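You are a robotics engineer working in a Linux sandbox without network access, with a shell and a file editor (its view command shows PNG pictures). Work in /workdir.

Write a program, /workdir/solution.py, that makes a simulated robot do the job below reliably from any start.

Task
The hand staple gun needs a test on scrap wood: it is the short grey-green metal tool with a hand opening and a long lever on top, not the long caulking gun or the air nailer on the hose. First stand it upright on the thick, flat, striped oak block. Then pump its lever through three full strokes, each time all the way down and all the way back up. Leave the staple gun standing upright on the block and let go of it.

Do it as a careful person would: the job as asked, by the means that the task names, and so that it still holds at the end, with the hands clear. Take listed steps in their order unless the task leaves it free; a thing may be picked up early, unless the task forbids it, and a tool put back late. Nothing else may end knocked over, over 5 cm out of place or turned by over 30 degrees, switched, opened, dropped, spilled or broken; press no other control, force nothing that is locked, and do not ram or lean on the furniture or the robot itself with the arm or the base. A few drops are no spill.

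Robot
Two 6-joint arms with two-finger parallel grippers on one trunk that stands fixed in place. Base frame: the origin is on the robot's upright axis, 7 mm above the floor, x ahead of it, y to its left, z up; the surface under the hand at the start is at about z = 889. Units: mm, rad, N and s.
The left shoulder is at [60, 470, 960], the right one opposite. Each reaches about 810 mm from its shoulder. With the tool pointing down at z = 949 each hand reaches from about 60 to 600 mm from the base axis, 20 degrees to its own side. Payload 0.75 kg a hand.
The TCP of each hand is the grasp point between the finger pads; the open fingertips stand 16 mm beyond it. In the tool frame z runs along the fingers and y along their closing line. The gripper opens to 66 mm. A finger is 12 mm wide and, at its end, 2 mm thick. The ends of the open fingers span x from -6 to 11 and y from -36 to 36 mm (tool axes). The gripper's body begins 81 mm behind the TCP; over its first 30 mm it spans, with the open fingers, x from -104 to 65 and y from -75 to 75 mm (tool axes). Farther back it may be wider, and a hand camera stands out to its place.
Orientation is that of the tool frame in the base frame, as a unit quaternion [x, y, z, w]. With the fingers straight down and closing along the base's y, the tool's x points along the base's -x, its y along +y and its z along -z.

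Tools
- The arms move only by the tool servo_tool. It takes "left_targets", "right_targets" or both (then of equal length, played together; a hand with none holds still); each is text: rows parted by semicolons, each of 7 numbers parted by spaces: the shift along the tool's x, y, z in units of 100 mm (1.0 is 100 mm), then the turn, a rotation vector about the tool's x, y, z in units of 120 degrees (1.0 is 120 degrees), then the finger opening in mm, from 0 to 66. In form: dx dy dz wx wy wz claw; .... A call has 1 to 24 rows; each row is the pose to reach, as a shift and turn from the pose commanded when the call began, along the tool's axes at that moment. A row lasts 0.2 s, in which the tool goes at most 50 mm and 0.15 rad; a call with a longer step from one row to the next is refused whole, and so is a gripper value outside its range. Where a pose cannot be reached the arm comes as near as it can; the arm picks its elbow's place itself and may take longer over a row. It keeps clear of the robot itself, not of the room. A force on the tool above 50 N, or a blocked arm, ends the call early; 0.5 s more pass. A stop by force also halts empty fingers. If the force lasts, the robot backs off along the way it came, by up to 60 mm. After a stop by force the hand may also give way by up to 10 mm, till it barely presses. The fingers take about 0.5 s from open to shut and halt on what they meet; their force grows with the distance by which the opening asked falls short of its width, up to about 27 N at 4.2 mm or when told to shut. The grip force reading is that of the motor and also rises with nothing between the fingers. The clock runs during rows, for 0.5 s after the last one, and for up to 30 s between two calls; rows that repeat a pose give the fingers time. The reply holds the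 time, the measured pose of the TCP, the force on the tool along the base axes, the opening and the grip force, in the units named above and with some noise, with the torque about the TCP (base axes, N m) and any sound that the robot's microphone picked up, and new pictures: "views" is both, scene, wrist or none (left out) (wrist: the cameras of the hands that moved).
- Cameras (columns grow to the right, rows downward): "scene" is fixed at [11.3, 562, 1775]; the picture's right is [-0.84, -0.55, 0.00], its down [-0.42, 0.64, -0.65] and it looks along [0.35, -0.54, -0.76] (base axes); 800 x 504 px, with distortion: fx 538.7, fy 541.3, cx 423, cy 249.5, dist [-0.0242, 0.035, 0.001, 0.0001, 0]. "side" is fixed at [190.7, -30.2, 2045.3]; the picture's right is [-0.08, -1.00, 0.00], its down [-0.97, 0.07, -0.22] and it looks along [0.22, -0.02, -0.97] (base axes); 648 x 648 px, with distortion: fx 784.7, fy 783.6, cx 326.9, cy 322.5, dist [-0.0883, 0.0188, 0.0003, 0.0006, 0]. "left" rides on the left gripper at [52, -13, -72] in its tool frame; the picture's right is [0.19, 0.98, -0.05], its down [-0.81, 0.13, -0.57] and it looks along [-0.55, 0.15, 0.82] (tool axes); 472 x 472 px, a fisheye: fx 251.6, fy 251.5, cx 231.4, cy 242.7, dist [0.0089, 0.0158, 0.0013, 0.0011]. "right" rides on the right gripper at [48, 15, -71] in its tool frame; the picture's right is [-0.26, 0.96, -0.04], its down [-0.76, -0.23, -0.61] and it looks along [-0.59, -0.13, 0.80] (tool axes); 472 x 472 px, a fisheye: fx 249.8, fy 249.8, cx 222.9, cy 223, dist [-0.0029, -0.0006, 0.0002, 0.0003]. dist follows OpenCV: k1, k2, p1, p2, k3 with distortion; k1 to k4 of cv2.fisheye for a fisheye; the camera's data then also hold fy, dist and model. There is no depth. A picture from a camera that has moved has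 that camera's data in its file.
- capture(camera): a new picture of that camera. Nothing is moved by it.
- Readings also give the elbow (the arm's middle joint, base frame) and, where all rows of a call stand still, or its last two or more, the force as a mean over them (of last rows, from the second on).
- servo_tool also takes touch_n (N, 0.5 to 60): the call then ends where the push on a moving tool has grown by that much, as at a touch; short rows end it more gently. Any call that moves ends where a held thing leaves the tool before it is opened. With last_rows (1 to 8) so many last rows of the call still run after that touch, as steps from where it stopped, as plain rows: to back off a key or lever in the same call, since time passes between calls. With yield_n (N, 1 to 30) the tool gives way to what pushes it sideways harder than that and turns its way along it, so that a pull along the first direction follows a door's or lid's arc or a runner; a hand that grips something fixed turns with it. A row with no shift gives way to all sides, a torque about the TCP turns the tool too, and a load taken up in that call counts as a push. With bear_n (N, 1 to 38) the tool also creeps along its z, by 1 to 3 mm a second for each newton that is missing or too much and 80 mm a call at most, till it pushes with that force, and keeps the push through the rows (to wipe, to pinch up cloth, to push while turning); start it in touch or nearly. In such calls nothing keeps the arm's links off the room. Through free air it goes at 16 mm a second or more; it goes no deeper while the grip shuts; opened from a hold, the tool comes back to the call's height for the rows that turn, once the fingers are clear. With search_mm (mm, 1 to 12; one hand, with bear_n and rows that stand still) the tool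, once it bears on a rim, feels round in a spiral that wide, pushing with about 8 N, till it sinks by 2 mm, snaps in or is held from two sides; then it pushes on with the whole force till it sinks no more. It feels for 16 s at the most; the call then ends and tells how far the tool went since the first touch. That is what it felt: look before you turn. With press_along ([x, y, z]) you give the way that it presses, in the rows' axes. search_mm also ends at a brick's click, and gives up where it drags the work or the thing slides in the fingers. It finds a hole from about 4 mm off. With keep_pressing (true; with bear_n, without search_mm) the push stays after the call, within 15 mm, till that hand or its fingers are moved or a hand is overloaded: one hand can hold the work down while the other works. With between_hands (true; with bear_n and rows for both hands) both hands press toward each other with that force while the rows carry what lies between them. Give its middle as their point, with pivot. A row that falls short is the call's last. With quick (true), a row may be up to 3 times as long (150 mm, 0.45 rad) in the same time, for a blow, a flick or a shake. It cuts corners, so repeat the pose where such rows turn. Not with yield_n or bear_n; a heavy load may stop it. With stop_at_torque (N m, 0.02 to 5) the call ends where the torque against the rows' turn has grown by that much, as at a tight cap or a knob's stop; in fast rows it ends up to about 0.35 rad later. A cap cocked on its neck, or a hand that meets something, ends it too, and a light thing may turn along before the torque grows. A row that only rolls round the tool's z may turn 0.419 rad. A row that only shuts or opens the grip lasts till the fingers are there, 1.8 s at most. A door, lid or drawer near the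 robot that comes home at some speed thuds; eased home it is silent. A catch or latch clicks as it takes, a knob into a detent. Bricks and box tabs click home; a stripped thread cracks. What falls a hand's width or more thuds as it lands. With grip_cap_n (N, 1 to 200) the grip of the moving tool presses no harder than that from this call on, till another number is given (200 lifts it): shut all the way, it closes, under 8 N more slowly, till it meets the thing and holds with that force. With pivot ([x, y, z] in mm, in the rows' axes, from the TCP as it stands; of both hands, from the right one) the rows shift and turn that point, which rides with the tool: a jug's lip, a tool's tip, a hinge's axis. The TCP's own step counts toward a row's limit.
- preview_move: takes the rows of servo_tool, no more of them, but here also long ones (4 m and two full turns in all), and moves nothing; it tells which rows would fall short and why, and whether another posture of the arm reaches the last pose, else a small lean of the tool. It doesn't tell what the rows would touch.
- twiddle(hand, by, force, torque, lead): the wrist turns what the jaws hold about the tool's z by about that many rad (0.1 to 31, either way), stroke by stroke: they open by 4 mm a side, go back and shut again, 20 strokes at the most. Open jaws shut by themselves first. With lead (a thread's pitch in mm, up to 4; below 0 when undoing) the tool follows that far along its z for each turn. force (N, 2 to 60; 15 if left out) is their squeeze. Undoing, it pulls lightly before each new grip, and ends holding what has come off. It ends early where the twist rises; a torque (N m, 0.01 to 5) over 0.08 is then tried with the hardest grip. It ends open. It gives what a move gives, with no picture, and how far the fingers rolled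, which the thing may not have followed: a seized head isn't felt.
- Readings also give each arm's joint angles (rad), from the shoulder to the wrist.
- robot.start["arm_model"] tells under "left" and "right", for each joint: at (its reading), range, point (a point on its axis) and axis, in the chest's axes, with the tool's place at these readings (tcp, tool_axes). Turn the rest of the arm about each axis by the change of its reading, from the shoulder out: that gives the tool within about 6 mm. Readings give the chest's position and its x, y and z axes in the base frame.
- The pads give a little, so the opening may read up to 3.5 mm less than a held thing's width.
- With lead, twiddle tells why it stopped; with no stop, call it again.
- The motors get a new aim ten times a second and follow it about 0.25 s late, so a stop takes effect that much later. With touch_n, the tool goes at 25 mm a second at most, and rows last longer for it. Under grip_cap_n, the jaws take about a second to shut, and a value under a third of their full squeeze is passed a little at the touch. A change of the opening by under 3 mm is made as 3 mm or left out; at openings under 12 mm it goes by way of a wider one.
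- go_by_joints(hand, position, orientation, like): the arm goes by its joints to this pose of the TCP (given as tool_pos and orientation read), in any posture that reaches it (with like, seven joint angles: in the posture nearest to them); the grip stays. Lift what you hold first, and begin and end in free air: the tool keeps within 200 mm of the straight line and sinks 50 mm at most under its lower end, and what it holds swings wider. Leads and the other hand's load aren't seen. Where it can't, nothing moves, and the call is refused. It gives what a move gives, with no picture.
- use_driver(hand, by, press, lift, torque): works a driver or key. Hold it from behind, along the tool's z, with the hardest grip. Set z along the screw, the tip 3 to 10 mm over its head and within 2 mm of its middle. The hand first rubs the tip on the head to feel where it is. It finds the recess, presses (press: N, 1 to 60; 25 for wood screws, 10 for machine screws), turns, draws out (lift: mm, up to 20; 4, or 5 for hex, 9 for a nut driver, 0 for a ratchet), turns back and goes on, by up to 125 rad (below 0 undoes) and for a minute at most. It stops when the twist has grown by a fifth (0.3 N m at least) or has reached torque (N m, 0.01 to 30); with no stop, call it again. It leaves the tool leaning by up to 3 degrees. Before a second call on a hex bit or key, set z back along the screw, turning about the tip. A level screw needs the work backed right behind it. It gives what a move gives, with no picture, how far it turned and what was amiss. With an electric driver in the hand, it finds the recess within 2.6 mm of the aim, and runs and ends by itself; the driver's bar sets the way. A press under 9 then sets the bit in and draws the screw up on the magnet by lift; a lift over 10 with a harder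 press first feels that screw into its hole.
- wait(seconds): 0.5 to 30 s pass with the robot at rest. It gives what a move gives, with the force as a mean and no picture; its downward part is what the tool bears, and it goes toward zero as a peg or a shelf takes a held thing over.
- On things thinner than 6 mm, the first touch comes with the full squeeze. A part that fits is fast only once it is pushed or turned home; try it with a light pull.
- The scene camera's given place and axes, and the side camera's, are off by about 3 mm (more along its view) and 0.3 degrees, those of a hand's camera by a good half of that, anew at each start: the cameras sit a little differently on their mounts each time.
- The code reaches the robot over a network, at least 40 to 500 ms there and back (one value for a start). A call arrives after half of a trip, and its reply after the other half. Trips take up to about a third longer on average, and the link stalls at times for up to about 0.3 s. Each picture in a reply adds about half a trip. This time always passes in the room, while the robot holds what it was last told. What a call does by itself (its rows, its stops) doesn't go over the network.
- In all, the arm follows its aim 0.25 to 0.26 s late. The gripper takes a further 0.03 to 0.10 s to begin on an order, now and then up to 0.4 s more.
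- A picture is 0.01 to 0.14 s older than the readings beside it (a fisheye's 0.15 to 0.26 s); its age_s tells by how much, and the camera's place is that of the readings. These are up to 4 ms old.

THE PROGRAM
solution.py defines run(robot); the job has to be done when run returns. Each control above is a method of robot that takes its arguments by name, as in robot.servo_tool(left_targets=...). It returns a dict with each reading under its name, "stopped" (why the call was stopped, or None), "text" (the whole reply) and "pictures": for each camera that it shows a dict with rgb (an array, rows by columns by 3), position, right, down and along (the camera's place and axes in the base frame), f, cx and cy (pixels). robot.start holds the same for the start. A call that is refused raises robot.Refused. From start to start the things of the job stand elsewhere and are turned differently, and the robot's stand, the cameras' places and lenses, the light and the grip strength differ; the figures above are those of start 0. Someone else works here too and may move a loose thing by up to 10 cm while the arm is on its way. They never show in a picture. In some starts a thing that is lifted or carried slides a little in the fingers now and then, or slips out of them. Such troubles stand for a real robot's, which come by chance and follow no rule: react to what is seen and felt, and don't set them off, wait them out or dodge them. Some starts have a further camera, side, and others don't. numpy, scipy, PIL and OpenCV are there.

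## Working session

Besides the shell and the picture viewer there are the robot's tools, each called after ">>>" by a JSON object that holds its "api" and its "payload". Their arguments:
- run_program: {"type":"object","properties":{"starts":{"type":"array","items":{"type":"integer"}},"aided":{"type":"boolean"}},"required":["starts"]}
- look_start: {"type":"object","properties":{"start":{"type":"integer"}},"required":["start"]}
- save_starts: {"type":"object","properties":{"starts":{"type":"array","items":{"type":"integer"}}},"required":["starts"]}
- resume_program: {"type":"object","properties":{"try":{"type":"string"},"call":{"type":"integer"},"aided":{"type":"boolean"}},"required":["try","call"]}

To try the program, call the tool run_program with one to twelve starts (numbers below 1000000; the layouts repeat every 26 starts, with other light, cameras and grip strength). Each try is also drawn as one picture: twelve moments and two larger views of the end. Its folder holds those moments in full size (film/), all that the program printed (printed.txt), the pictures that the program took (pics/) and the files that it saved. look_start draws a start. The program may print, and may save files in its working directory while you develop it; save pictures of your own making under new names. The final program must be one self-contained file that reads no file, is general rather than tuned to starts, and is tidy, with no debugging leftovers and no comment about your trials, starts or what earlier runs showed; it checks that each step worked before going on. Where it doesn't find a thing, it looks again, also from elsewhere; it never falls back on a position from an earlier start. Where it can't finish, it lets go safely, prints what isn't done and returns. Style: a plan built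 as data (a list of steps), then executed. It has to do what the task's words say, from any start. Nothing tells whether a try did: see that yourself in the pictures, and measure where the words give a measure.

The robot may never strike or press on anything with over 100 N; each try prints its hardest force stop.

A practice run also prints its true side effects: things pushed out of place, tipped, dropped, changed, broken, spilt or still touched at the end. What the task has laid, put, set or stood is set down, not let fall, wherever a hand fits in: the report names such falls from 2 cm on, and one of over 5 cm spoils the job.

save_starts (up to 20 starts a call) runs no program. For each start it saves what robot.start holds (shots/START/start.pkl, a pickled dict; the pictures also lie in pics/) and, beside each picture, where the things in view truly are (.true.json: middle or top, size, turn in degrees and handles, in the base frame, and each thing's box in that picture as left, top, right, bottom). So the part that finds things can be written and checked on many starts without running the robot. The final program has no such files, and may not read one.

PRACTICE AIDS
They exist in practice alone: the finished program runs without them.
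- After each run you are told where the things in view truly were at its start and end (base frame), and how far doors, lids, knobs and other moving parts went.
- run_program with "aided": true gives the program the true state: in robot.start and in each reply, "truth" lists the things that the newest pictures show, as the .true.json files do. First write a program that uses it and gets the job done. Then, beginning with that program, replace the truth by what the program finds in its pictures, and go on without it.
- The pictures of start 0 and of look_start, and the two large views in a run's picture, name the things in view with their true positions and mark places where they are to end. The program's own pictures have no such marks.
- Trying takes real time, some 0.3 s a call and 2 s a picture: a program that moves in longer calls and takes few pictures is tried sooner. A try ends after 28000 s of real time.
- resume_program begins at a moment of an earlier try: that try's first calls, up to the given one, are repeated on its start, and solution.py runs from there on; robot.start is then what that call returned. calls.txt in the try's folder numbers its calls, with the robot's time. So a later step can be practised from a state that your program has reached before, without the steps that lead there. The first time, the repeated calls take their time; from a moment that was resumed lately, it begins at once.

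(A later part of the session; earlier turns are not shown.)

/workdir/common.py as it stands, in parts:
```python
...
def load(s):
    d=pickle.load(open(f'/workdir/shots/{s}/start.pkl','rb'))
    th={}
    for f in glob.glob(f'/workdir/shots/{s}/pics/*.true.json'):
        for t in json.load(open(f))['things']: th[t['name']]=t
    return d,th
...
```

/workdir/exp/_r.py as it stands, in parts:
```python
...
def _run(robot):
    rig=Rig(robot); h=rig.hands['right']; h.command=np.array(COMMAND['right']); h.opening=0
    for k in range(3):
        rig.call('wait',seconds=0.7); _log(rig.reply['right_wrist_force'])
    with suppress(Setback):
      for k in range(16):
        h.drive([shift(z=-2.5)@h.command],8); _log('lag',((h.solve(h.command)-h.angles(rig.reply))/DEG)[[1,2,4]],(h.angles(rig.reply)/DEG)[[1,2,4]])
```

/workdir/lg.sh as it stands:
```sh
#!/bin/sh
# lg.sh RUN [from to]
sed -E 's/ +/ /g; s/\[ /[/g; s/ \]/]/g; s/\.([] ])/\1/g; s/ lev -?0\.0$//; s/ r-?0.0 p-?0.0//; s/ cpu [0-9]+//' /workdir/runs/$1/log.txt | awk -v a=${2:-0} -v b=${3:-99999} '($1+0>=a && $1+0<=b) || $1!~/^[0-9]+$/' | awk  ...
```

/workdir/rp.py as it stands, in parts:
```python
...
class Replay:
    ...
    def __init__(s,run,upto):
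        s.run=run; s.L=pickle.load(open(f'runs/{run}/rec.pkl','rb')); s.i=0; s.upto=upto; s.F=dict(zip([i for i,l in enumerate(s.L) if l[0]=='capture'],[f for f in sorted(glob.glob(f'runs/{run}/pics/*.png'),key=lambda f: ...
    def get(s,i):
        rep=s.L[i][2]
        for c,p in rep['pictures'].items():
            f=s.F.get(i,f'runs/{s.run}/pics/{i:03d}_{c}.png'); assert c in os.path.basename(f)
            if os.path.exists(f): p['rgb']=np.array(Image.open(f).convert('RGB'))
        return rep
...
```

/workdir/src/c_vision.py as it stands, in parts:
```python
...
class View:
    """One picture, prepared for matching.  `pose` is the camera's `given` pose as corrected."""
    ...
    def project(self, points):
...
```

>>> {"api": "run_program", "payload": {"starts": [228,230,231,227,233,211,210,219,229,215,1008,50017], "aided": true}}

```text
start 228: the program ran to its end; ended at 226 s after 207 calls; force stops 0; side effects: none; picture: runs/023_start228/film.png
truly, at the start (base frame, mm): staple gun middle [542.0, 221.0, 1054.0], turned 125.0 degrees; oak worktop offcut middle [470.0, -161.0, 1014.0], turned 98.0 degrees; staple gun lever middle [559.0, 197.0, 1136.0], turned to -0.0 degrees (shut 0.0, open 24.0); nozzle cap middle [552.0, 428.0, 1022.0], turned 10.0 degrees; caulking gun middle [569.0, 617.0, 1016.0], turned 10.0 degrees; caulking gun trigger middle [574.0, 730.0, 1013.0], turned to -0.0 degrees (shut 0.0, open 24.0); nailer magazine middle [664.0, -283.0, 1036.0], slid to 0.0 (shut 0.0, open 117.0); nailer magazine catch middle [708.0, -350.0, 1036.0], slid to -0.0 (shut 0.0, open 3.0); caulking gun rod middle [478.0, 852.0, 1021.0], slid to 0.0 (shut 0.0, open 144.0)
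truly, at the end (base frame, mm): staple gun middle [425.0, -144.0, 1095.0], turned 109.0 degrees; oak worktop offcut middle [470.0, -161.0, 1014.0], turned 98.0 degrees; staple gun lever middle [435.0, -172.0, 1176.0], turned to -0.0 degrees (shut 0.0, open 24.0); nozzle cap middle [552.0, 428.0, 1022.0], turned 10.0 degrees; caulking gun middle [569.0, 617.0, 1016.0], turned 10.0 degrees
truly, parts that move: staple gun lever turns from 0 (shut) to 24 (open) degrees: -0 at the start, -0 to 24 on the way, -0 at the end; caulking gun trigger turns from 0 (shut) to 24 (open) degrees: -0 at the start, -0 to -0 on the way, -0 at the end; nailer magazine slides from 0 (shut) to 117 (open) mm: 0 at the start, 0 to 0 on the way, 0 at the end; nailer magazine catch slides from 0 (shut) to 3 (open) mm: -0 at the start, -0 to -0 on the way, -0 at the end; caulking gun rod slides from 0 (shut) to 144 (open) mm: 0 at the start, 0 to 0 on the way, 0 at the end; marking bench drawer slides from 0 (shut) to 340 (open) mm: 0 at the start, 0 to 0 on the way, 0 at the end; nailer safety nose slides from 0 (shut) to 9 (open) mm: -0 at the start, -0 to -0 on the way, -0 at the end; nailer trigger slides from 0 (shut) to 7 (open) mm: -0 at the start, -0 to -0 on the way, -0 at the end

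start 230: the program ran to its end; ended at 321 s after 263 calls; force stops 0; side effects: none; picture: runs/023_start230/film.png
truly, at the start (base frame, mm): staple gun middle [653.0, 114.0, 928.0], turned 78.0 degrees; oak worktop offcut middle [501.0, -238.0, 887.0], turned 98.0 degrees; staple gun lever middle [647.0, 85.0, 1009.0], turned to -0.0 degrees (shut 0.0, open 24.0); caulking gun rod middle [472.0, 657.0, 895.0], slid to 0.0 (shut 0.0, open 143.0); caulking gun middle [687.0, 529.0, 890.0], turned 48.0 degrees; caulking gun trigger middle [622.0, 620.0, 887.0], turned to -0.0 degrees (shut 0.0, open 24.0)
truly, at the end (base frame, mm): staple gun middle [523.0, -249.0, 968.0], turned 139.0 degrees; oak worktop offcut middle [501.0, -238.0, 887.0], turned 98.0 degrees; staple gun lever middle [545.0, -269.0, 1049.0], turned to -0.0 degrees (shut 0.0, open 24.0)
truly, parts that move: staple gun lever turns from 0 (shut) to 24 (open) degrees: -0 at the start, -0 to 24 on the way, -0 at the end; caulking gun rod slides from 0 (shut) to 143 (open) mm: 0 at the start, 0 to 0 on the way, 0 at the end; caulking gun trigger turns from 0 (shut) to 24 (open) degrees: -0 at the start, -0 to -0 on the way, -0 at the end; marking bench drawer slides from 0 (shut) to 338 (open) mm: 0 at the start, 0 to 0 on the way, 0 at the end; nailer safety nose slides from 0 (shut) to 8 (open) mm: -0 at the start, -0 to -0 on the way, -0 at the end; iron heat dial turns from 0 (shut) to 270 (open) degrees: 0 at the start, 0 to 0 on the way, 0 at the end; nailer magazine slides from 0 (shut) to 116 (open) mm: 0 at the start, 0 to 0 on the way, 0 at the end; nailer trigger slides from 0 (shut) to 7 (open) mm: -0 at the start, -0 to -0 on the way, -0 at the end

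start 231: the program ran to its end; ended at 271 s after 257 calls; force stops 0; side effects: none; picture: runs/023_start231/film.png
truly, at the start (base frame, mm): staple gun middle [644.0, 231.0, 924.0], turned 92.0 degrees; oak worktop offcut middle [510.0, -197.0, 885.0], turned -92.0 degrees; staple gun lever middle [645.0, 202.0, 1004.0], turned to -0.0 degrees (shut 0.0, open 24.0)
truly, at the end (base frame, mm): staple gun middle [504.0, -220.0, 964.0], turned 126.0 degrees; oak worktop offcut middle [510.0, -197.0, 885.0], turned -92.0 degrees; staple gun lever middle [521.0, -243.0, 1043.0], turned to -0.0 degrees (shut 0.0, open 24.0)
truly, parts that move: staple gun lever turns from 0 (shut) to 24 (open) degrees: -0 at the start, -0 to 6 on the way, -0 at the end; caulking gun trigger turns from 0 (shut) to 24 (open) degrees: -0 at the start, -0 to -0 on the way, -0 at the end; marking bench drawer slides from 0 (shut) to 331 (open) mm: 0 at the start, 0 to 0 on the way, 0 at the end; iron heat dial turns from 0 (shut) to 270 (open) degrees: 0 at the start, 0 to 0 on the way, 0 at the end; nailer safety nose slides from 0 (shut) to 8 (open) mm: -0 at the start, -0 to -0 on the way, -0 at the end; nailer magazine slides from 0 (shut) to 114 (open) mm: 0 at the start, 0 to 0 on the way, 0 at the end; nailer magazine catch slides from 0 (shut) to 3 (open) mm: -0 at the start, -0 to -0 on the way, -0 at the end; nailer trigger slides from 0 (shut) to 7 (open) mm: -0 at the start, -0 to -0 on the way, -0 at the end

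start 227: the program ran to its end; ended at 269 s after 256 calls; force stops 0; side effects: none; picture: runs/023_start227/film.png
truly, at the start (base frame, mm): staple gun middle [538.0, 74.0, 862.0], turned -11.0 degrees; oak worktop offcut middle [448.0, -239.0, 825.0], turned -105.0 degrees; staple gun lever middle [513.0, 79.0, 935.0], turned to -0.0 degrees (shut 0.0, open 24.0)
truly, at the end (base frame, mm): staple gun middle [471.0, -219.0, 898.0], turned -126.0 degrees; oak worktop offcut middle [448.0, -239.0, 825.0], turned -105.0 degrees; staple gun lever middle [486.0, -198.0, 971.0], turned to -0.0 degrees (shut 0.0, open 24.0)
truly, parts that move: staple gun lever turns from 0 (shut) to 24 (open) degrees: -0 at the start, -0 to 24 on the way, -0 at the end; marking bench drawer slides from 0 (shut) to 304 (open) mm: 0 at the start, 0 to 0 on the way, 0 at the end; nailer safety nose slides from 0 (shut) to 8 (open) mm: -0 at the start, -0 to -0 on the way, -0 at the end; nailer trigger slides from 0 (shut) to 7 (open) mm: -0 at the start, -0 to -0 on the way, -0 at the end; nailer magazine slides from 0 (shut) to 105 (open) mm: 0 at the start, 0 to 0 on the way, 0 at the end; nailer magazine catch slides from 0 (shut) to 3 (open) mm: -0 at the start, -0 to -0 on the way, -0 at the end; air coupler collar slides from 0 (shut) to 6 (open) mm: -0 at the start, -0 to -0 on the way, -0 at the end; samples bench drawer slides from 0 (shut) to 304 (open) mm: 0 at the start, 0 to 0 on the way, 0 at the end

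start 233: the program ran to its end; ended at 363 s after 294 calls; force stops 0; side effects: none; picture: runs/023_start233/film.png
truly, at the start (base frame, mm): staple gun middle [499.0, 169.0, 923.0], turned -137.0 degrees; oak worktop offcut middle [477.0, -163.0, 883.0], turned 2.0 degrees; staple gun lever middle [520.0, 189.0, 1002.0], turned to -0.0 degrees (shut 0.0, open 24.0)
truly, at the end (base frame, mm): staple gun middle [500.0, -195.0, 962.0], turned -176.0 degrees; oak worktop offcut middle [478.0, -163.0, 883.0], turned 2.0 degrees; staple gun lever middle [528.0, -193.0, 1041.0], turned to -0.0 degrees (shut 0.0, open 24.0)
truly, parts that move: staple gun lever turns from 0 (shut) to 24 (open) degrees: -0 at the start, -0 to 24 on the way, -0 at the end; caulking gun rod slides from 0 (shut) to 139 (open) mm: 0 at the start, 0 to 0 on the way, 0 at the end; marking bench drawer slides from 0 (shut) to 331 (open) mm: 62.2 at the start, 62.2 to 62.2 on the way, 62.2 at the end; nailer safety nose slides from 0 (shut) to 8 (open) mm: -0 at the start, -0 to -0 on the way, -0 at the end; nailer trigger slides from 0 (shut) to 7 (open) mm: -0 at the start, -0 to -0 on the way, -0 at the end; nailer magazine slides from 0 (shut) to 114 (open) mm: 0 at the start, 0 to 0 on the way, 0 at the end; nailer magazine catch slides from 0 (shut) to 3 (open) mm: -0 at the start, -0 to -0 on the way, -0 at the end; caulking gun trigger turns from 0 (shut) to 24 (open) degrees: -0 at the start, -0 to -0 on the way, -0 at the end
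103 lift_over gun does not get clear over the bl

start 211: the program ran to its end; ended at 270 s after 205 calls; force stops 0; side effects: none; picture: runs/023_start211/film.png
truly, at the start (base frame, mm): staple gun middle [643.0, 203.0, 821.0], turned 96.0 degrees; oak worktop offcut middle [484.0, -78.0, 785.0], turned 17.0 degrees; staple gun lever middle [645.0, 177.0, 893.0], turned to -0.0 degrees (shut 0.0, open 24.0); nailer safety nose middle [618.0, -180.0, 795.0], slid to -0.0 (shut 0.0, open 8.0)
truly, at the end (base frame, mm): staple gun middle [445.0, -89.0, 857.0], turned 89.0 degrees; oak worktop offcut middle [484.0, -78.0, 785.0], turned 17.0 degrees; staple gun lever middle [445.0, -115.0, 929.0], turned to -0.0 degrees (shut 0.0, open 24.0)
truly, parts that move: staple gun lever turns from 0 (shut) to 24 (open) degrees: -0 at the start, -0 to 24 on the way, -0 at the end; nailer safety nose slides from 0 (shut) to 8 (open) mm: -0 at the start, -0 to -0 on the way, -0 at the end; iron heat dial turns from 0 (shut) to 270 (open) degrees: 0 at the start, 0 to 0 on the way, 0 at the end; marking bench drawer slides from 0 (shut) to 302 (open) mm: 0 at the start, 0 to 0 on the way, 0 at the end; caulking gun trigger turns from 0 (shut) to 24 (open) degrees: -0 at the start, -0 to -0 on the way, -0 at the end; nailer trigger slides from 0 (shut) to 7 (open) mm: -0 at the start, -0 to -0 on the way, -0 at the end; nailer magazine slides from 0 (shut) to 104 (open) mm: 0 at the start, 0 to 0 on the way, 0 at the end; nailer magazine catch slides from 0 (shut) to 3 (open) mm: -0 at the start, -0 to -0 on the way, -0 at the end

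start 210: the program ran to its end; ended at 331 s after 267 calls; force stops 0; side effects: none; picture: runs/023_start210/film.png
truly, at the start (base frame, mm): staple gun middle [515.0, 303.0, 849.0], turned -96.0 degrees; oak worktop offcut middle [451.0, -31.0, 813.0], turned 107.0 degrees; staple gun lever middle [518.0, 329.0, 920.0], turned to -0.0 degrees (shut 0.0, open 24.0); nozzle cap middle [477.0, 433.0, 820.0], turned -2.0 degrees; caulking gun middle [526.0, 591.0, 815.0], turned -1.0 degrees
truly, at the end (base frame, mm): staple gun middle [469.0, -24.0, 884.0], turned -60.0 degrees; oak worktop offcut middle [451.0, -31.0, 813.0], turned 107.0 degrees; staple gun lever middle [456.0, -2.0, 955.0], turned to -0.0 degrees (shut 0.0, open 24.0)
truly, parts that move: staple gun lever turns from 0 (shut) to 24 (open) degrees: -0 at the start, -0 to 24 on the way, -0 at the end; work light battery release button slides from 0 (shut) to 3 (open) mm: -0 at the start, -0 to -0 on the way, -0 at the end; marking bench drawer slides from 0 (shut) to 297 (open) mm: 0 at the start, 0 to 0 on the way, 0 at the end; caulking gun trigger turns from 0 (shut) to 24 (open) degrees: -0 at the start, -0 to -0 on the way, -0 at the end; iron heat dial turns from 0 (shut) to 270 (open) degrees: 0 at the start, 0 to 0 on the way, 0 at the end; nailer safety nose slides from 0 (shut) to 7 (open) mm: -0 at the start, -0 to -0 on the way, -0 at the end; nailer trigger slides from 0 (shut) to 6 (open) mm: -0 at the start, -0 to -0 on the way, -0 at the end; nailer magazine slides from 0 (shut) to 102 (open) mm: 0 at the start, 0 to 0 on the way, 0 at the end
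52 lift_over there is no clear way onto the bloc

start 219: the program ran to its end; ended at 274 s after 259 calls; force stops 0; side effects: none; picture: runs/023_start219/film.png
truly, at the start (base frame, mm): staple gun middle [620.0, 208.0, 920.0], turned 88.0 degrees; oak worktop offcut middle [503.0, -86.0, 884.0], turned -94.0 degrees; staple gun lever middle [620.0, 182.0, 991.0], turned to -0.0 degrees (shut 0.0, open 24.0)
truly, at the end (base frame, mm): staple gun middle [512.0, -63.0, 955.0], turned 125.0 degrees; oak worktop offcut middle [503.0, -85.0, 884.0], turned -94.0 degrees; staple gun lever middle [526.0, -84.0, 1026.0], turned to -0.0 degrees (shut 0.0, open 24.0)
truly, parts that move: staple gun lever turns from 0 (shut) to 24 (open) degrees: -0 at the start, -0 to 24 on the way, -0 at the end; caulking gun rod slides from 0 (shut) to 126 (open) mm: 0 at the start, 0 to 0 on the way, 0 at the end; work light battery release button slides from 0 (shut) to 3 (open) mm: -0 at the start, -0 to -0 on the way, -0 at the end; iron heat dial turns from 0 (shut) to 270 (open) degrees: 0 at the start, 0 to 0 on the way, 0 at the end; caulking gun trigger turns from 0 (shut) to 24 (open) degrees: -0 at the start, -0 to -0 on the way, -0 at the end; marking bench drawer slides from 0 (shut) to 298 (open) mm: 0 at the start, 0 to 0 on the way, 0 at the end; nailer safety nose slides from 0 (shut) to 7 (open) mm: -0 at the start, -0 to -0 on the way, -0 at the end; nailer trigger slides from 0 (shut) to 7 (open) mm: -0 at the start, -0 to -0 on the way, -0 at the end

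start 229: the program ran to its end; ended at 304 s after 249 calls; force stops 0; side effects: none; picture: runs/023_start229/film.png
truly, at the start (base frame, mm): staple gun middle [493.0, 253.0, 933.0], turned 2.0 degrees; oak worktop offcut middle [539.0, -41.0, 897.0], turned 88.0 degrees; staple gun lever middle [467.0, 252.0, 1006.0], turned to -0.0 degrees (shut 0.0, open 24.0); work light battery middle [-56.0, -674.0, 987.0], turned 140.0 degrees
truly, at the end (base frame, mm): staple gun middle [513.0, -39.0, 969.0], turned 99.0 degrees; oak worktop offcut middle [539.0, -41.0, 897.0], turned 88.0 degrees; staple gun lever middle [517.0, -65.0, 1042.0], turned to -0.0 degrees (shut 0.0, open 24.0)
truly, parts that move: staple gun lever turns from 0 (shut) to 24 (open) degrees: -0 at the start, -0 to 24 on the way, -0 at the end; caulking gun rod slides from 0 (shut) to 128 (open) mm: 0 at the start, 0 to 0 on the way, 0 at the end; caulking gun trigger turns from 0 (shut) to 24 (open) degrees: -0 at the start, -0 to -0 on the way, -0 at the end; marking bench drawer slides from 0 (shut) to 303 (open) mm: 0 at the start, 0 to 0 on the way, 0 at the end; nailer safety nose slides from 0 (shut) to 8 (open) mm: -0 at the start, -0 to -0 on the way, -0 at the end; nailer trigger slides from 0 (shut) to 7 (open) mm: -0 at the start, -0 to -0 on the way, -0 at the end; nailer magazine slides from 0 (shut) to 104 (open) mm: 0 at the start, 0 to 0 on the way, 0 at the end; nailer magazine catch slides from 0 (shut) to 3 (open) mm: -0 at the start, -0 to -0 on the way, -0 at the end

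start 215: the program ran to its end; ended at 900 s after 440 calls; force stops 0; side effects: none; picture: runs/023_start215/film.png
truly, at the start (base frame, mm): staple gun middle [470.0, 102.0, 1026.0], turned 26.0 degrees; oak worktop offcut middle [440.0, -208.0, 985.0], turned -120.0 degrees; staple gun lever middle [444.0, 89.0, 1108.0], turned to -0.0 degrees (shut 0.0, open 24.0); caulking gun middle [626.0, 512.0, 988.0], turned 2.0 degrees; nozzle cap middle [581.0, 327.0, 994.0], turned 2.0 degrees; nailer magazine middle [640.0, -398.0, 1008.0], slid to 0.0 (shut 0.0, open 117.0); nailer magazine catch middle [678.0, -468.0, 1008.0], slid to -0.0 (shut 0.0, open 3.0); nailer safety nose middle [613.0, -253.0, 997.0], slid to -0.0 (shut 0.0, open 9.0); caulking gun trigger middle [647.0, 623.0, 985.0], turned to -0.0 degrees (shut 0.0, open 24.0); caulking gun rod middle [570.0, 757.0, 993.0], slid to 0.0 (shut 0.0, open 144.0)
truly, at the end (base frame, mm): staple gun middle [336.0, -281.0, 1067.0], turned -154.0 degrees; oak worktop offcut middle [441.0, -208.0, 985.0], turned -120.0 degrees; staple gun lever middle [362.0, -268.0, 1148.0], turned to -0.0 degrees (shut 0.0, open 24.0); nozzle cap middle [581.0, 327.0, 994.0], turned 2.0 degrees; caulking gun middle [626.0, 512.0, 988.0], turned 2.0 degrees; nailer magazine middle [640.0, -398.0, 1008.0], slid to 0.0 (shut 0.0, open 117.0)
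truly, parts that move: staple gun lever turns from 0 (shut) to 24 (open) degrees: -0 at the start, -0 to 24 on the way, -0 at the end; nailer magazine slides from 0 (shut) to 117 (open) mm: 0 at the start, 0 to 0 on the way, 0 at the end; nailer magazine catch slides from 0 (shut) to 3 (open) mm: -0 at the start, -0 to -0 on the way, -0 at the end; nailer safety nose slides from 0 (shut) to 9 (open) mm: -0 at the start, -0 to -0 on the way, -0 at the end; caulking gun trigger turns from 0 (shut) to 24 (open) degrees: -0 at the start, -0 to -0 on the way, -0 at the end; caulking gun rod slides from 0 (shut) to 144 (open) mm: 0 at the start, 0 to 0 on the way, 0 at the end; marking bench drawer slides from 0 (shut) to 341 (open) mm: 0 at the start, 0 to 0 on the way, 0 at the end; nailer trigger slides from 0 (shut) to 7 (open) mm: -0 at the start, -0 to -0 on the way, -0 at the end
Not done: the right arm did not get there: out of reach. The staple gun was not seen standing on the block; 2 of 3 strokes were made.
311 let_up the right hand is held up / 327 right arm out of reach / 328 right arm out of reach / 329 right arm out of reach / 330 right arm out of reach / 345 right arm out of reach / 346 right arm out of reach / 347 right arm out of reach / 348 right arm out of reach / 363 right arm out of reach / 364 right arm out of reach / 365 right arm out of reach / 366 right arm out of reach / 381 right arm

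start 1008: the program ran to its end; ended at 217 s after 204 calls; force stops 0; side effects: none; picture: runs/023_start1008/film.png
truly, at the start (base frame, mm): staple gun middle [542.0, 221.0, 1054.0], turned 125.0 degrees; oak worktop offcut middle [470.0, -161.0, 1014.0], turned 98.0 degrees; staple gun lever middle [559.0, 197.0, 1136.0], turned to -0.0 degrees (shut 0.0, open 24.0); nozzle cap middle [552.0, 428.0, 1022.0], turned 10.0 degrees; caulking gun middle [569.0, 617.0, 1016.0], turned 10.0 degrees; caulking gun trigger middle [574.0, 730.0, 1013.0], turned to -0.0 degrees (shut 0.0, open 24.0); nailer magazine middle [664.0, -283.0, 1036.0], slid to 0.0 (shut 0.0, open 117.0); nailer magazine catch middle [708.0, -350.0, 1036.0], slid to -0.0 (shut 0.0, open 3.0); caulking gun rod middle [478.0, 852.0, 1021.0], slid to 0.0 (shut 0.0, open 144.0)
truly, at the end (base frame, mm): staple gun middle [422.0, -129.0, 1095.0], turned 110.0 degrees; oak worktop offcut middle [470.0, -161.0, 1014.0], turned 98.0 degrees; staple gun lever middle [432.0, -157.0, 1176.0], turned to -0.0 degrees (shut 0.0, open 24.0); nozzle cap middle [552.0, 428.0, 1022.0], turned 10.0 degrees; caulking gun middle [569.0, 617.0, 1016.0], turned 10.0 degrees
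truly, parts that move: staple gun lever turns from 0 (shut) to 24 (open) degrees: -0 at the start, -0 to 24 on the way, -0 at the end; caulking gun trigger turns from 0 (shut) to 24 (open) degrees: -0 at the start, -0 to -0 on the way, -0 at the end; nailer magazine slides from 0 (shut) to 117 (open) mm: 0 at the start, 0 to 0 on the way, 0 at the end; nailer magazine catch slides from 0 (shut) to 3 (open) mm: -0 at the start, -0 to -0 on the way, -0 at the end; caulking gun rod slides from 0 (shut) to 144 (open) mm: 0 at the start, 0 to 0 on the way, 0 at the end; marking bench drawer slides from 0 (shut) to 340 (open) mm: 0 at the start, 0 to 0 on the way, 0 at the end; nailer safety nose slides from 0 (shut) to 9 (open) mm: -0 at the start, -0 to -0 on the way, -0 at the end; nailer trigger slides from 0 (shut) to 7 (open) mm: -0 at the start, -0 to -0 on the way, -0 at the end

start 50017: the program ran to its end; ended at 376 s after 282 calls; force stops 1, the hardest at 50 N; side effects: none; picture: runs/023_start50017/film.png
truly, at the start (base frame, mm): staple gun middle [538.0, 74.0, 862.0], turned -11.0 degrees; oak worktop offcut middle [448.0, -239.0, 825.0], turned -105.0 degrees; staple gun lever middle [513.0, 79.0, 935.0], turned to -0.0 degrees (shut 0.0, open 24.0); nailer safety nose middle [601.0, -210.0, 836.0], slid to -0.0 (shut 0.0, open 8.0)
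truly, at the end (base frame, mm): staple gun middle [444.0, -232.0, 898.0], turned 40.0 degrees; oak worktop offcut middle [448.0, -239.0, 825.0], turned -105.0 degrees; staple gun lever middle [424.0, -249.0, 971.0], turned to -0.0 degrees (shut 0.0, open 24.0)
truly, parts that move: staple gun lever turns from 0 (shut) to 24 (open) degrees: -0 at the start, -0 to 24 on the way, -0 at the end; nailer safety nose slides from 0 (shut) to 8 (open) mm: -0 at the start, -0 to -0 on the way, -0 at the end; marking bench drawer slides from 0 (shut) to 304 (open) mm: 0 at the start, 0 to 0 on the way, 0 at the end; nailer trigger slides from 0 (shut) to 7 (open) mm: -0 at the start, -0 to -0 on the way, -0 at the end; nailer magazine slides from 0 (shut) to 105 (open) mm: 0 at the start, 0 to 0 on the way, 0 at the end; nailer magazine catch slides from 0 (shut) to 3 (open) mm: -0 at the start, -0 to -0 on the way, -0 at the end; air coupler collar slides from 0 (shut) to 6 (open) mm: -0 at the start, -0 to -0 on the way, -0 at the end; samples bench drawer slides from 0 (shut) to 304 (open) mm: 0 at the start, 0 to 0 on the way, 0 at the end
167 right arm out of reach / 253 right 1 (right 50 N (the readings are f
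```

```bash
cd /workdir; python chk.py '023*'; ./lg.sh 023_start231 | awk '/STEP reach_lever/{p=1} p' | head -28 | cut -c1-170
```

```text
023_start210 t330 peaks [24.0, 24.0, 24.0] F45 margin 37 tilt end 0 max 4 hi 51 takes 2 surveys 2 side 
023_start211 t268 peaks [24.0, 24.0, 24.0] F47 margin 10 tilt end 0 max 3 hi 57 takes 1 surveys 1 side 
023_start215 t900 peaks [24.0, 24.0] F49 margin -63 tilt end 0 max 4 hi 64 takes 10 surveys 9 side 
023_start219 t273 peaks [24.0, 24.0, 24.0] F42 margin 23 tilt end 0 max 4 hi 56 takes 2 surveys 1 side 
023_start227 t268 peaks [24.0, 24.0, 24.0] F44 margin 15 tilt end 0 max 5 hi 60 takes 2 surveys 1 side 
023_start228 t225 peaks [24.0, 24.0, 24.0] F42 margin 20 tilt end 0 max 2 hi 52 takes 1 surveys 1 side 
023_start229 t302 peaks [24.0, 24.0, 24.0] F45 margin 37 tilt end 0 max 8 hi 56 takes 2 surveys 1 side 
023_start230 t319 peaks [24.0, 24.0, 24.0] F47 margin 12 tilt end 0 max 20 hi 62 takes 2 surveys 1 side 
023_start231 t271 peaks [5.8, 5.8, 6.0] F0 margin 30 tilt end 0 max 6 hi 56 takes 2 surveys 1 side [(140, 'staple gun', 18)]
023_start233 t362 peaks [24.0, 24.0, 24.0] F42 margin 22 tilt end 0 max 16 hi 56 takes 3 surveys 2 side 
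023_start1008 t216 peaks [24.0, 24.0, 24.0] F43 margin 5 tilt end 0 max 3 hi 52 takes 1 surveys 1 side 
023_start50017 t374 peaks [24.0, 24.0, 24.0] F46 margin 30 tilt end 0 max 3 hi 75 takes 2 surveys 1 side 
145 STEP reach_lever
146 mv r z1122.1 e-1,1,2 d205 L20 F24,0,13 g66 
151 look [502.6 -223.7 905.1] y124.9 err [0.6 -3.7 0.8] -0.1 sup sc0.80/62 si0.71/23 le0.62/8 ri0.70/59 blk 0.92 lv0 skew [-0.1 -1.8 6.2 4.6 -1.3 -3.7] 
152 mv r z1128.5 d206 L21 F24,0,12 g0 
153 mv r z1101.7 e-1,-1,0 d217 L2 F3,0,7 g0 
158 look [502.7 -223.5 905.1] y124.4 err [0.7 -3.5 0.8] -0.6 sup sc0.77/65 si0.69/21 le0.63/8 ri0.70/67 blk 0.92 lv0 skew [-0.3 -1.5 5.4 4.7 -1.3 -3.8] 
158 STEP press_down
159 mv r z1087.9 e-2,0,1 d225 L21 F23,0,9 g0 
159 STEP bear_down
160 mv r z1082.2 e-1,0,4 d228 L17 F20,0,9 g0 
161 mv r z1081.2 e-1,0,9 d231 L8 F17,0,13 g0 | T [502 -219 964] y125.0 t0 lev 0.6
162 mv r z1080.4 e-1,0,9 d231 L0 F-8,0,0 g0 | T [502 -220 964] y125.0 t0 lev 1.0
163 mv r z1077.7 e-1,-1,7 d231 L-8 F2,0,12 g0 | T [502 -220 964] y125.0 t0 lev 2.4
164 mv r z1070.4 e0,-2,3 d233 L-10 F8,-2,17 g0 | T [502 -220 964] y125.0 t0 lev 5.8
165 mv r z1065.0 e0,-1,5 d235 L-15 F4,-2,20 g0 
166 mv r z1056.4 e1,-1,1 d237 L-16 F2,-2,19 g0 
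167 mv r z1050.7 e0,-1,4 d240 L-21 F-4,-2,17 g0 
168 mv r z1045.5 e0,0,5 d241 L-26 F4,-1,26 g0 
169 mv r z1042.3 e1,0,7 d242 L-32 F1,-2,27 g0 
170 mv r z1033.8 e0,0,2 d245 L-34 F4,-3,30 g0 
171 mv r z1031.4 d246 L-35 F2,-3,32 g0 
172 mv r z1031.3 d246 L-37 F1,-2,31 g0 
173 mv r z1030.7 d246 L-40 F4,-2,34 g0 
174 mv r z1030.7 d246 L-43 F10,-1,39 g0 
175 mv r z1031.0 d246 L-45 F11,-1,41 g0 
180 look [503.6 -222.5 905.1] y124.4 err [1.6 -2.5 0.8] -0.6 sup sc0.68/41 si0.45/18 le0.56/8 ri0.83/47 blk 0.92 lv24 skew [0.1 -3.2 1.4 5.1 -2 -3.9] 
180 STEP let_up
181 mv r z1079.0 d224 L1 F-19,-1,-5 g0 | T [502 -219 964] y125.0 t0
```

```bash
cd /workdir && python - <<'E'
from rp import *
r=Replay('023_start231',300)
rows=[]
for cs in ((155,156,157,158),(177,178,179,180)):
    ims=[]
    for c in cs:
        n,p=list(r.get(c)['pictures'].items())[0]; v=View(n,p,[])
        if n=='right': ims.append(cv2.resize(p['rgb'],(330,330),interpolation=cv2.INTER_AREA)); continue
        u,w=v.project(np.array([510.,-230,990])).astype(int); R=55 if n!='side' else 80
        im=cv2.copyMakeBorder(p['rgb'],R,R,R,R,0)[w:w+2*R,u:u+2*R]; ims.append(cv2.resize(im,(330,330),interpolation=cv2.INTER_CUBIC))
    rows.append(np.hstack(ims))
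Image.fromarray(np.vstack(rows)).save('v/a.png')
E
```

```text
(no output)
```

View /workdir/v/a.png

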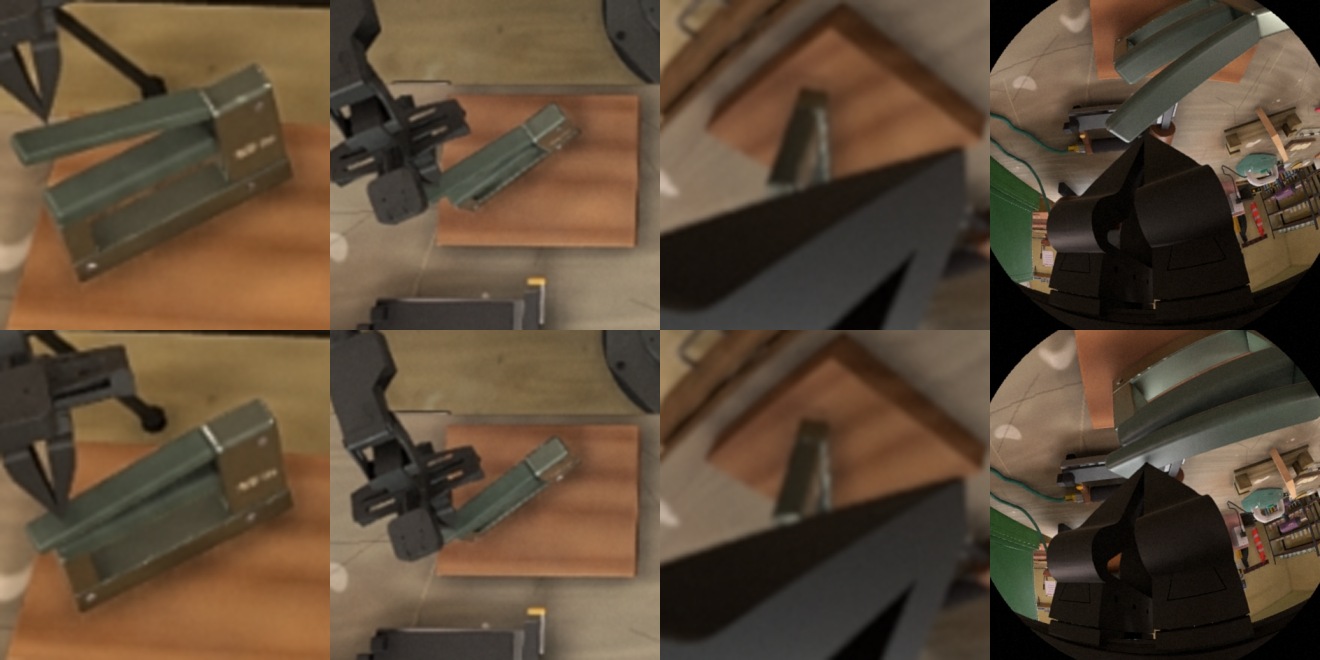

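```bash
cd /workdir; ./lg.sh 023_start215 | grep -E "STEP (take|slide|lift|reach)|SETB" | head -24 | cut -c1-120; ./lg.sh 023_start215 282 328 | cut -c1-190
```

```text
12 STEP take R x-76 p64 [472.1 100.9 962.1 25.5]
26 STEP slide [462.3 79.8 962.1 84]
60 STEP take L x4 p-40f [462.3 79.8 962.1 84]
76 STEP slide [402.3 79.8 962.1 -156]
113 STEP take R x20 p-56 [402.3 79.8 962.1 -156]
130 STEP slide [422.3 39.8 962.1 -156]
152 STEP lift_over [490.8 -186.2 1002.5 144]
182 STEP slide [490.8 -186.2 1002.5 144]
195 STEP slide [434.8 -223.2 1002.5 -156]
222 STEP reach_lever
311 !! SETBACK in let_up the right hand is held up
326 STEP take R x9 p8f [340 -284.5 1002.5 -154]
327 !! SETBACK in drive the right arm did not get there: out of reach
328 !! SETBACK in drive the right arm did not get there: out of reach
329 !! SETBACK in drive the right arm did not get there: out of reach
330 !! SETBACK in drive the right arm did not get there: out of reach
344 STEP take R x9 p8f [339.9 -284.4 1002.5 -154]
345 !! SETBACK in drive the right arm did not get there: out of reach
346 !! SETBACK in drive the right arm did not get there: out of reach
347 !! SETBACK in drive the right arm did not get there: out of reach
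348 !! SETBACK in drive the right arm did not get there: out of reach
362 STEP take R x9 p8f [339.8 -284.5 1002.5 -154]
363 !! SETBACK in drive the right arm did not get there: out of reach
364 !! SETBACK in drive the right arm did not get there: out of reach
282 mv r z1130.6 d239 L-41 F-1,2,36 g0 | T [440 -225 1068] y-156.0 t1 lev 23.5
283 mv r z1129.7 d239 L-43 F5,1,42 g0 | T [441 -225 1069] y-156.0 t1 lev 24.0
284 mv r z1129.8 d240 L-44 F5,2,43 g0 
285 mv r z1129.3 d240 L-45 F7,1,46 g0 
286 mv r z1129.0 d240 L-46 F11,1,48 g0 | T [440 -225 1068] y-156.0 t1 lev 24.0
291 look [444.2 -227.5 1002.5] y24.5 err [4.2 -2.5 -3.2] -179.5 sup sc0.70/34 si0.58/40 le0.71/12 ri0.66/35 blk 0.92 lv18 skew [8.3 1.1 -4.9 -3 -0.3 1.4] | T [440 -225 1067] y-156.0 t0 lev 1
291 STEP bear_down
292 mv r z1139.0 e9,-5,-5 d286 L-64 F22,-1,31 g1 | T [337 -280 1067] y-154.0 t0 lev 20.8
293 mv r z1137.8 d286 L-64 F22,-2,33 g1 | T [337 -281 1067] y-154.0 t0 lev 21.3
294 mv r z1136.7 d286 L-64 F23,-1,34 g1 | T [337 -281 1067] y-154.0 t0 lev 21.8
295 mv r z1135.4 d286 L-64 F22,-1,34 g1 | T [337 -281 1067] y-154.0 t0 lev 22.5
296 mv r z1135.0 d287 L-66 F21,-1,34 g1 | T [337 -281 1067] y-154.0 t0 lev 22.6
297 mv r z1134.1 d287 L-66 F20,-1,33 g1 | T [337 -281 1067] y-154.0 t0 lev 23.0
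298 mv r z1132.7 d287 L-66 F18,-2,35 g1 | T [337 -281 1067] y-154.0 t0 lev 23.6
299 mv r z1131.8 d288 L-67 F16,-2,36 g0 | T [337 -281 1067] y-154.0 t0 lev 24.0
300 mv r z1131.8 d288 L-68 F17,0,38 g0 
301 mv r z1131.8 d288 L-70 F17,-1,39 g0 
306 look [341.1 -284 1002.5] y-153.8 err [4.1 -3 -3.2] 0.2 sup sc0.80/29 si0.83/38 le0.82/19 ri0.87/31 blk 0.94 lv24 skew [5.8 -1.7 -4.9 -3 -1 1.6] 
306 STEP let_up
307 mv r z1206.7 d270 L-24 F0,-1,-9 g0 | T [336 -281 1067] y-154.0 t0
308 mv r z1247.0 e-21,4,41 d260 L-34 F-11,1,-15 g0 
309 mv r z1242.2 e-20,4,42 d259 L-35 F-11,1,-16 g0 
310 mv r z1237.4 e-19,3,43 d259 L-37 F-11,0,-15 g0 
311 mv r z1230.5 e-19,3,42 d261 L-40 F-6,1,-6 g0 
311 !! SETBACK in let_up the right hand is held up
311 STEP get_clear
312 mv r z1227.6 d261 L-37 F-11,2,-12 g66 
313 mv r z1320.6 e-29,-7,22 d228 L-12 F3,1,-10 g66 
315 mv l z1222.0 e-1,0,2 d250 L2 F8,0,14 g66 
316 mv r z1219.7 e-1,3,0 d250 L4 F10,0,14 g66 
320 mv l z1298.3 e-3,0,-1 d226 L4 F-8,0,-15 g66 
322 mv r z1298.1 e-2,0,-1 d225 L4 F-8,1,-17 g66 
326 look [340 -284.5 1002.5] y-154.0 err [4 -3.5 -3.2] 0.0 sup sc0.82/49 si0.84/57 le0.83/19 ri0.75/58 blk 0.94 lv0 skew 
326 STEP take R x9 p8f [340 -284.5 1002.5 -154]
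327 !! SETBACK in drive the right arm did not get there: out of reach
327 mv r z1248.9 e-14,-36,26 d172 L0 F-10,0,-13 g66 
328 !! SETBACK in drive the right arm did not get there: out of reach
328 mv r z1249.6 e-15,-32,27 d172 L0 F0,-1,3 g66 
```

```bash
cd /workdir && ./lg.sh 023_start215 236 281 | grep -E "look|STEP" | cut -c1-200; python - <<'E'
from rp import *
r=Replay('023_start215',400)
for i in (285,286,287,288,289,290,291,292,293,301,306,307,308,311,312,313,314,327,328):
    n,k,rep=r.L[i]; t={t['name']:t for t in rep.get('truth',[])}
    print(i,n,rep.get('time_s'),t.get('staple gun',{}).get('centre'),t.get('staple gun lever',{}).get('now'),rep.get('right_joint angles'),rep.get('right_tool_pos'),len(k.get('right_targets','').split(';')))
print([l for l in r.L[327][2]['text'].split('\n') if 'reach' in l])
E
```

```text
236 look [438.8 -229.1 1002.5] y-156.7 err [3.8 -2.1 -3.2] 0.3 sup sc0.73/46 si0.81/45 le0.76/10 ri0.82/38 blk 0.93 lv0 skew [10.6 1.9 -7.6 -2.7 -0.5 1.1] | T [435 -227 1067] y-157.0 t0
236 STEP press_down
237 STEP bear_down
261 look [441.6 -228.5 1002.5] y-156.0 err [3.6 -2.5 -3.2] -0.0 sup sc0.67/30 si0.78/38 le0.74/10 ri0.79/37 blk 0.93 lv24 skew [8.8 1.7 -6.7 -2.9 -0.7 1.6] 
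261 STEP let_up
268 look [443 -228.1 1002.5] y-155.8 err [4 -2.1 -3.2] 0.2 sup sc0.73/47 si0.80/45 le0.76/10 ri0.72/38 blk 0.93 lv0 skew [10.2 2 -7.5 -2.7 -0.6 1.1] 
268 STEP press_down
269 STEP bear_down
285 servo_tool 396.3 [441.0, -225.0, 1069.0] 24.0 [0.538, 0.147, 0.0, 1.274, 0.031, 1.054, 0.023] [506.3, -197.5, 1136.5] 1
286 servo_tool 397.3 [440.0, -225.0, 1068.0] 24.0 [0.538, 0.145, 0.0, 1.278, 0.031, 1.047, 0.023] [506.9, -197.3, 1136.1] 1
287 wait 399.2 [440.0, -225.0, 1067.0] 14.1 [0.538, 0.115, 0.0, 1.265, 0.038, 1.035, 0.023] [504.1, -197.4, 1158.8] 1
288 capture None [440.0, -225.0, 1067.0] 14.1 None None 1
289 capture None [440.0, -225.0, 1067.0] 14.1 None None 1
290 capture None [440.0, -225.0, 1067.0] 14.1 None None 1
291 capture None [440.0, -225.0, 1067.0] 14.1 None None 1
292 servo_tool 411.8 [337.0, -280.0, 1067.0] 20.8 [0.564, -0.26, 0.0, 1.723, 0.026, 0.986, 0.014] [400.9, -249.3, 1144.1] 16
293 servo_tool 412.9 [337.0, -281.0, 1067.0] 21.3 [0.565, -0.262, 0.0, 1.726, 0.024, 0.986, 0.014] [400.3, -249.2, 1142.9] 1
301 servo_tool 421.6 [337.0, -281.0, 1067.0] 24.0 [0.567, -0.271, 0.0, 1.759, 0.024, 0.951, 0.014] [399.5, -248.7, 1136.8] 1
306 capture None [337.0, -281.0, 1067.0] 24.0 None None 1
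307 servo_tool 436.3 [336.0, -281.0, 1067.0] -0.0 [0.571, -0.278, 0.0, 1.524, 0.019, 1.166, 0.052] [388.6, -254.7, 1211.6] 15
308 servo_tool 438.1 [336.0, -281.0, 1067.0] -0.0 [0.574, -0.297, 0.0, 1.424, 0.019, 1.232, 0.051] [377.7, -260.4, 1251.7] 4
311 servo_tool 445.2 [336.0, -281.0, 1067.0] -0.0 [0.562, -0.251, 0.0, 1.436, 0.028, 1.183, 0.04] [396.2, -251.7, 1235.2] 7
312 servo_tool 447.1 [336.0, -281.0, 1067.0] -0.0 [0.562, -0.246, 0.0, 1.436, 0.03, 1.19, 0.04] [396.6, -251.4, 1232.4] 3
313 servo_tool 449.8 [336.0, -281.0, 1067.0] -0.0 [-0.188, -0.485, 0.0, 1.236, 0.578, 1.826, -0.525] [277.8, -403.9, 1325.4] 9
314 go_by_joints 451.1 [336.0, -281.0, 1067.0] -0.0 [0.044, -0.339, 0.0, 1.108, 0.365, 1.868, -0.457] [309.7, -390.8, 1312.1] 1
327 servo_tool 508.8 [336.0, -281.0, 1067.0] -0.0 [0.435, 0.014, 0.0, 0.857, 0.133, 2.189, 0.002] [331.0, -321.0, 1254.7] 13
328 servo_tool 510.1 [336.0, -281.0, 1067.0] -0.0 [0.449, 0.016, 0.0, 0.85, 0.126, 2.194, 0.019] [329.0, -318.2, 1255.3] 3
['right hand out of reach, approached as far as the arm can: row 10 (row 10: joint 5 at its end (1 is at the shoulder); short by 6.0 mm and 0.035 rad)']
```

```bash
cd /workdir && python - <<'E'
from rp import *
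r=Replay('023_start215',400)
rep=r.L[287][2]; print(rep['stopped'],'|',[l for l in rep['text'].split('\n') if not l.startswith(('left_','right_','chest','time'))],rep['right_wrist_force'],rep.get('right_mean force'))
import collections,re
C=collections.Counter()
for d in sorted(glob.glob('runs/01[679]*')+glob.glob('runs/02[23]*')):
    for n,k,rep in pickle.load(open(d+'/rec.pkl','rb')):
        if n in('capture','start'): continue
        for l in rep['text'].split('\n'):
            if not l.startswith(('left_','right_','chest','time')): C[n,re.sub(r'-?[0-9.]+','#',l).replace('left','S').replace('right','S')[:330]]+=1
for k,v in C.items(): print(v,k)
E
./lg.sh 023_start233 78 112 | cut -c1-190
```

```text
None | [] [-2.1, 0.8, 11.7] [-1.32, 0.61, 11.53]
4018 ('servo_tool', "S joints allow a turn about the tool's z of: [#, #]")
106 ('servo_tool', 'heard: click')
94 ('servo_tool', 'heard: thud')
190 ('servo_tool', 'stops so far: #, the hardest at # N')
13 ('servo_tool', 'stopped in row # (S hand): the force on the tool passed its limit at # N (the readings are from after the stop); the commanded pose is now the measured one')
24 ('wait', 'stops so far: #, the hardest at # N')
63 ('servo_tool', 'S hand out of reach, approached as far as the arm can: row # (row #: joint # at its end (# is at the shoulder); short by # mm and # rad)')
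1 ('servo_tool', 'stopped in row # (S hand): the held thing S the tool; the commanded pose is now the measured one')
15 ('servo_tool', 'S hand out of reach, approached as far as the arm can: row # (row #: the arm is stretched; short by # mm and # rad)')
1 ('go_by_joints', 'stops so far: #, the hardest at # N')
78 mv r z985.8 e2,3,6 d192 L13 F14,3,5 g23 | T [453 10 923] y-166.0 t1
79 mv r z986.1 e1,2,12 d195 L7 F24,4,10 g23 | T [453 9 924] y-167.0 t2
84 look [451.3 11.5 858.2] y-167.0 r-1.9 p0.2 err [-1.5 0.5 -6.2] 0.0 sup sc0.78/39 si0.81/31 le0.84/55 ri0.83/86 blk 0.95 lv0 skew [-5.4 -0.7 -0.8 1.3 1.9 2.7] 
84 STEP lift_over [476 -148.8 896.2 134.3]
85 mv r z1031.8 e-1,0,-3 d168 L25 F-31,-6,-9 g25 | T [472 14 968] y-167.0 t16
90 look [486.8 17.6 906.7] y-167.8 r0.2 p15.6 err [-1.1 0.3 -3.9] -0.8 sup sc0.80/49 si0.84/37 le0.81/59 ri0.75/73 blk 0.95 lv0 skew [-5.4 -1.2 -0.1 1.1 1.6 3.1] 
91 mv r z1058.1 e-3,5,-5 d143 L22 F-28,-5,-17 g25 | T [477 -38 992] y176.0 t15
96 look [490.5 -40.4 930.4] y175.4 r1.7 p15.1 err [-2 0.7 -4.2] -0.6 sup sc0.63/43 si0.82/36 le0.79/40 ri0.80/82 blk 0.94 lv0 skew [-4.5 0.6 -1.5 1 2.1 3.4] 
97 mv r z1058.5 e-1,5,-6 d137 L21 F-9,-1,-9 g25 | T [482 -106 991] y154.0 t14
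98 mv r z1067.3 e1,5,-4 d136 L20 F-32,-6,-19 g25 | T [484 -105 1000] y154.0 t15
103 look [494.8 -113 937] y153.3 r2.1 p14.3 err [-1.4 0.6 -5.3] -0.7 sup sc0.76/49 si0.76/29 le0.82/23 ri0.74/87 blk 0.94 lv0 skew [-4.8 1.1 -4.5 0.9 2.3 3.6] 
103 !! SETBACK in lift_over the staple gun does not get clear over the block
103 STEP get_clear
103 STEP set_down
103 STEP lower [462.7 -91.2 1022.2 -27.1]
104 mv r z1055.1 e1,3,-2 d137 L18 F5,2,-1 g25 | T [482 -102 988] y154.0 t14
105 mv r z1045.1 e3,1,-2 d137 L18 F0,0,-5 g25 | T [481 -100 977] y153.0 t10
106 mv r z1036.8 e5,0,-1 d142 L16 F7,0,1 g25 | T [477 -97 969] y153.0 t5
107 mv r z1031.5 e6,0,2 d144 L14 F4,0,1 g25 | T [473 -94 964] y153.0 t3
108 mv r z1030.5 e7,-1,7 d145 L9 F21,4,13 g25 | T [475 -94 963] y153.0 t2
109 mv r z1030.2 e8,-2,12 d148 L3 F21,5,15 g25 | T [476 -93 963] y153.0 t2
```

```bash
cd /workdir; python - <<'E'
from rp import *
import collections
C=collections.defaultdict(list)
for d in sorted(glob.glob('runs/01[679]*')+glob.glob('runs/02[23]*')):
    a=None
    for i,(n,k,rep) in enumerate(pickle.load(open(d+'/rec.pkl','rb'))):
        b=next((t['now'] for t in rep.get('truth',[]) if t['name']=='staple gun lever'),None)
        for l in rep['text'].split('\n'):
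            if l.startswith('heard'): C[l].append((d[14:],a,b)); K=[(x,rep[x]) for x in rep if 'hear' in x]
        a=b
print(K)
for k,v in C.items(): print(k,' '.join(f'{d}:{a}>{b}' for d,a,b in v[::2]))
print([x for x in C['heard: thud'] if x[1] is not None and x[1]<10])
E
```

```text
[('heard', 'click')]
heard: click 0:11.5>16.5 0:12.6>16.3 1:11.1>14.5 1:11.5>14.6 3:13.2>16.4 4:14.0>17.6 4:14.0>16.3 10:14.4>17.7 11:12.9>14.5 11:13.1>15.5 12:13.8>16.8 13:13.4>16.0 13:13.1>15.8 2:13.4>15.8 5:11.3>14.8 5:11.9>14.9 6:13.1>17.1 7:13.4>16.5 7:14.2>16.3 118:13.8>16.8 118:13.7>15.0 119:11.7>14.6 120:13.6>17.1 120:13.9>17.2 121:13.7>16.1 122:12.3>15.2 122:11.1>14.6 123:14.3>17.4 125:12.8>14.8 125:12.7>14.9 126:12.8>15.1 127:None>None 127:None>None 128:10.4>14.4 129:14.1>16.7 129:12.4>15.6 1008:13.7>16.8 210:11.4>15.0 210:14.3>16.1 211:11.6>15.8 215:11.1>14.9 219:12.6>14.7 219:12.5>15.8 227:11.3>14.4 228:11.8>14.4 228:11.7>14.8 229:11.4>14.8 230:12.7>14.7 230:11.7>15.6 231:None>None 233:13.7>15.8 233:13.6>15.8 50017:12.3>15.4
heard: thud 0:21.7>23.8 0:20.4>23.3 1:22.6>23.0 1:22.3>23.9 3:22.2>23.0 4:21.8>22.9 10:20.2>23.2 10:22.6>23.0 11:22.6>23.2 12:22.4>22.9 13:22.4>23.8 2:22.7>24.0 2:22.7>23.2 6:21.6>23.2 7:21.8>24.0 7:22.3>22.9 118:22.5>23.0 119:22.1>23.0 119:22.2>22.9 120:22.4>23.2 121:22.7>23.2 121:21.8>22.9 122:22.6>23.1 123:22.4>23.5 125:22.3>23.2 125:22.4>23.2 126:22.5>23.4 127:None>None 127:None>None 128:22.6>23.5 129:22.3>23.0 1008:19.6>23.1 1008:22.7>23.1 210:22.6>23.2 211:22.1>23.5 211:22.5>23.4 219:22.5>23.3 219:22.4>23.4 227:22.4>24.0 228:21.9>23.2 229:22.6>23.9 229:22.3>23.4 230:22.6>23.8 231:None>None 231:None>None 233:20.7>22.9 50017:21.9>22.9
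[]
```

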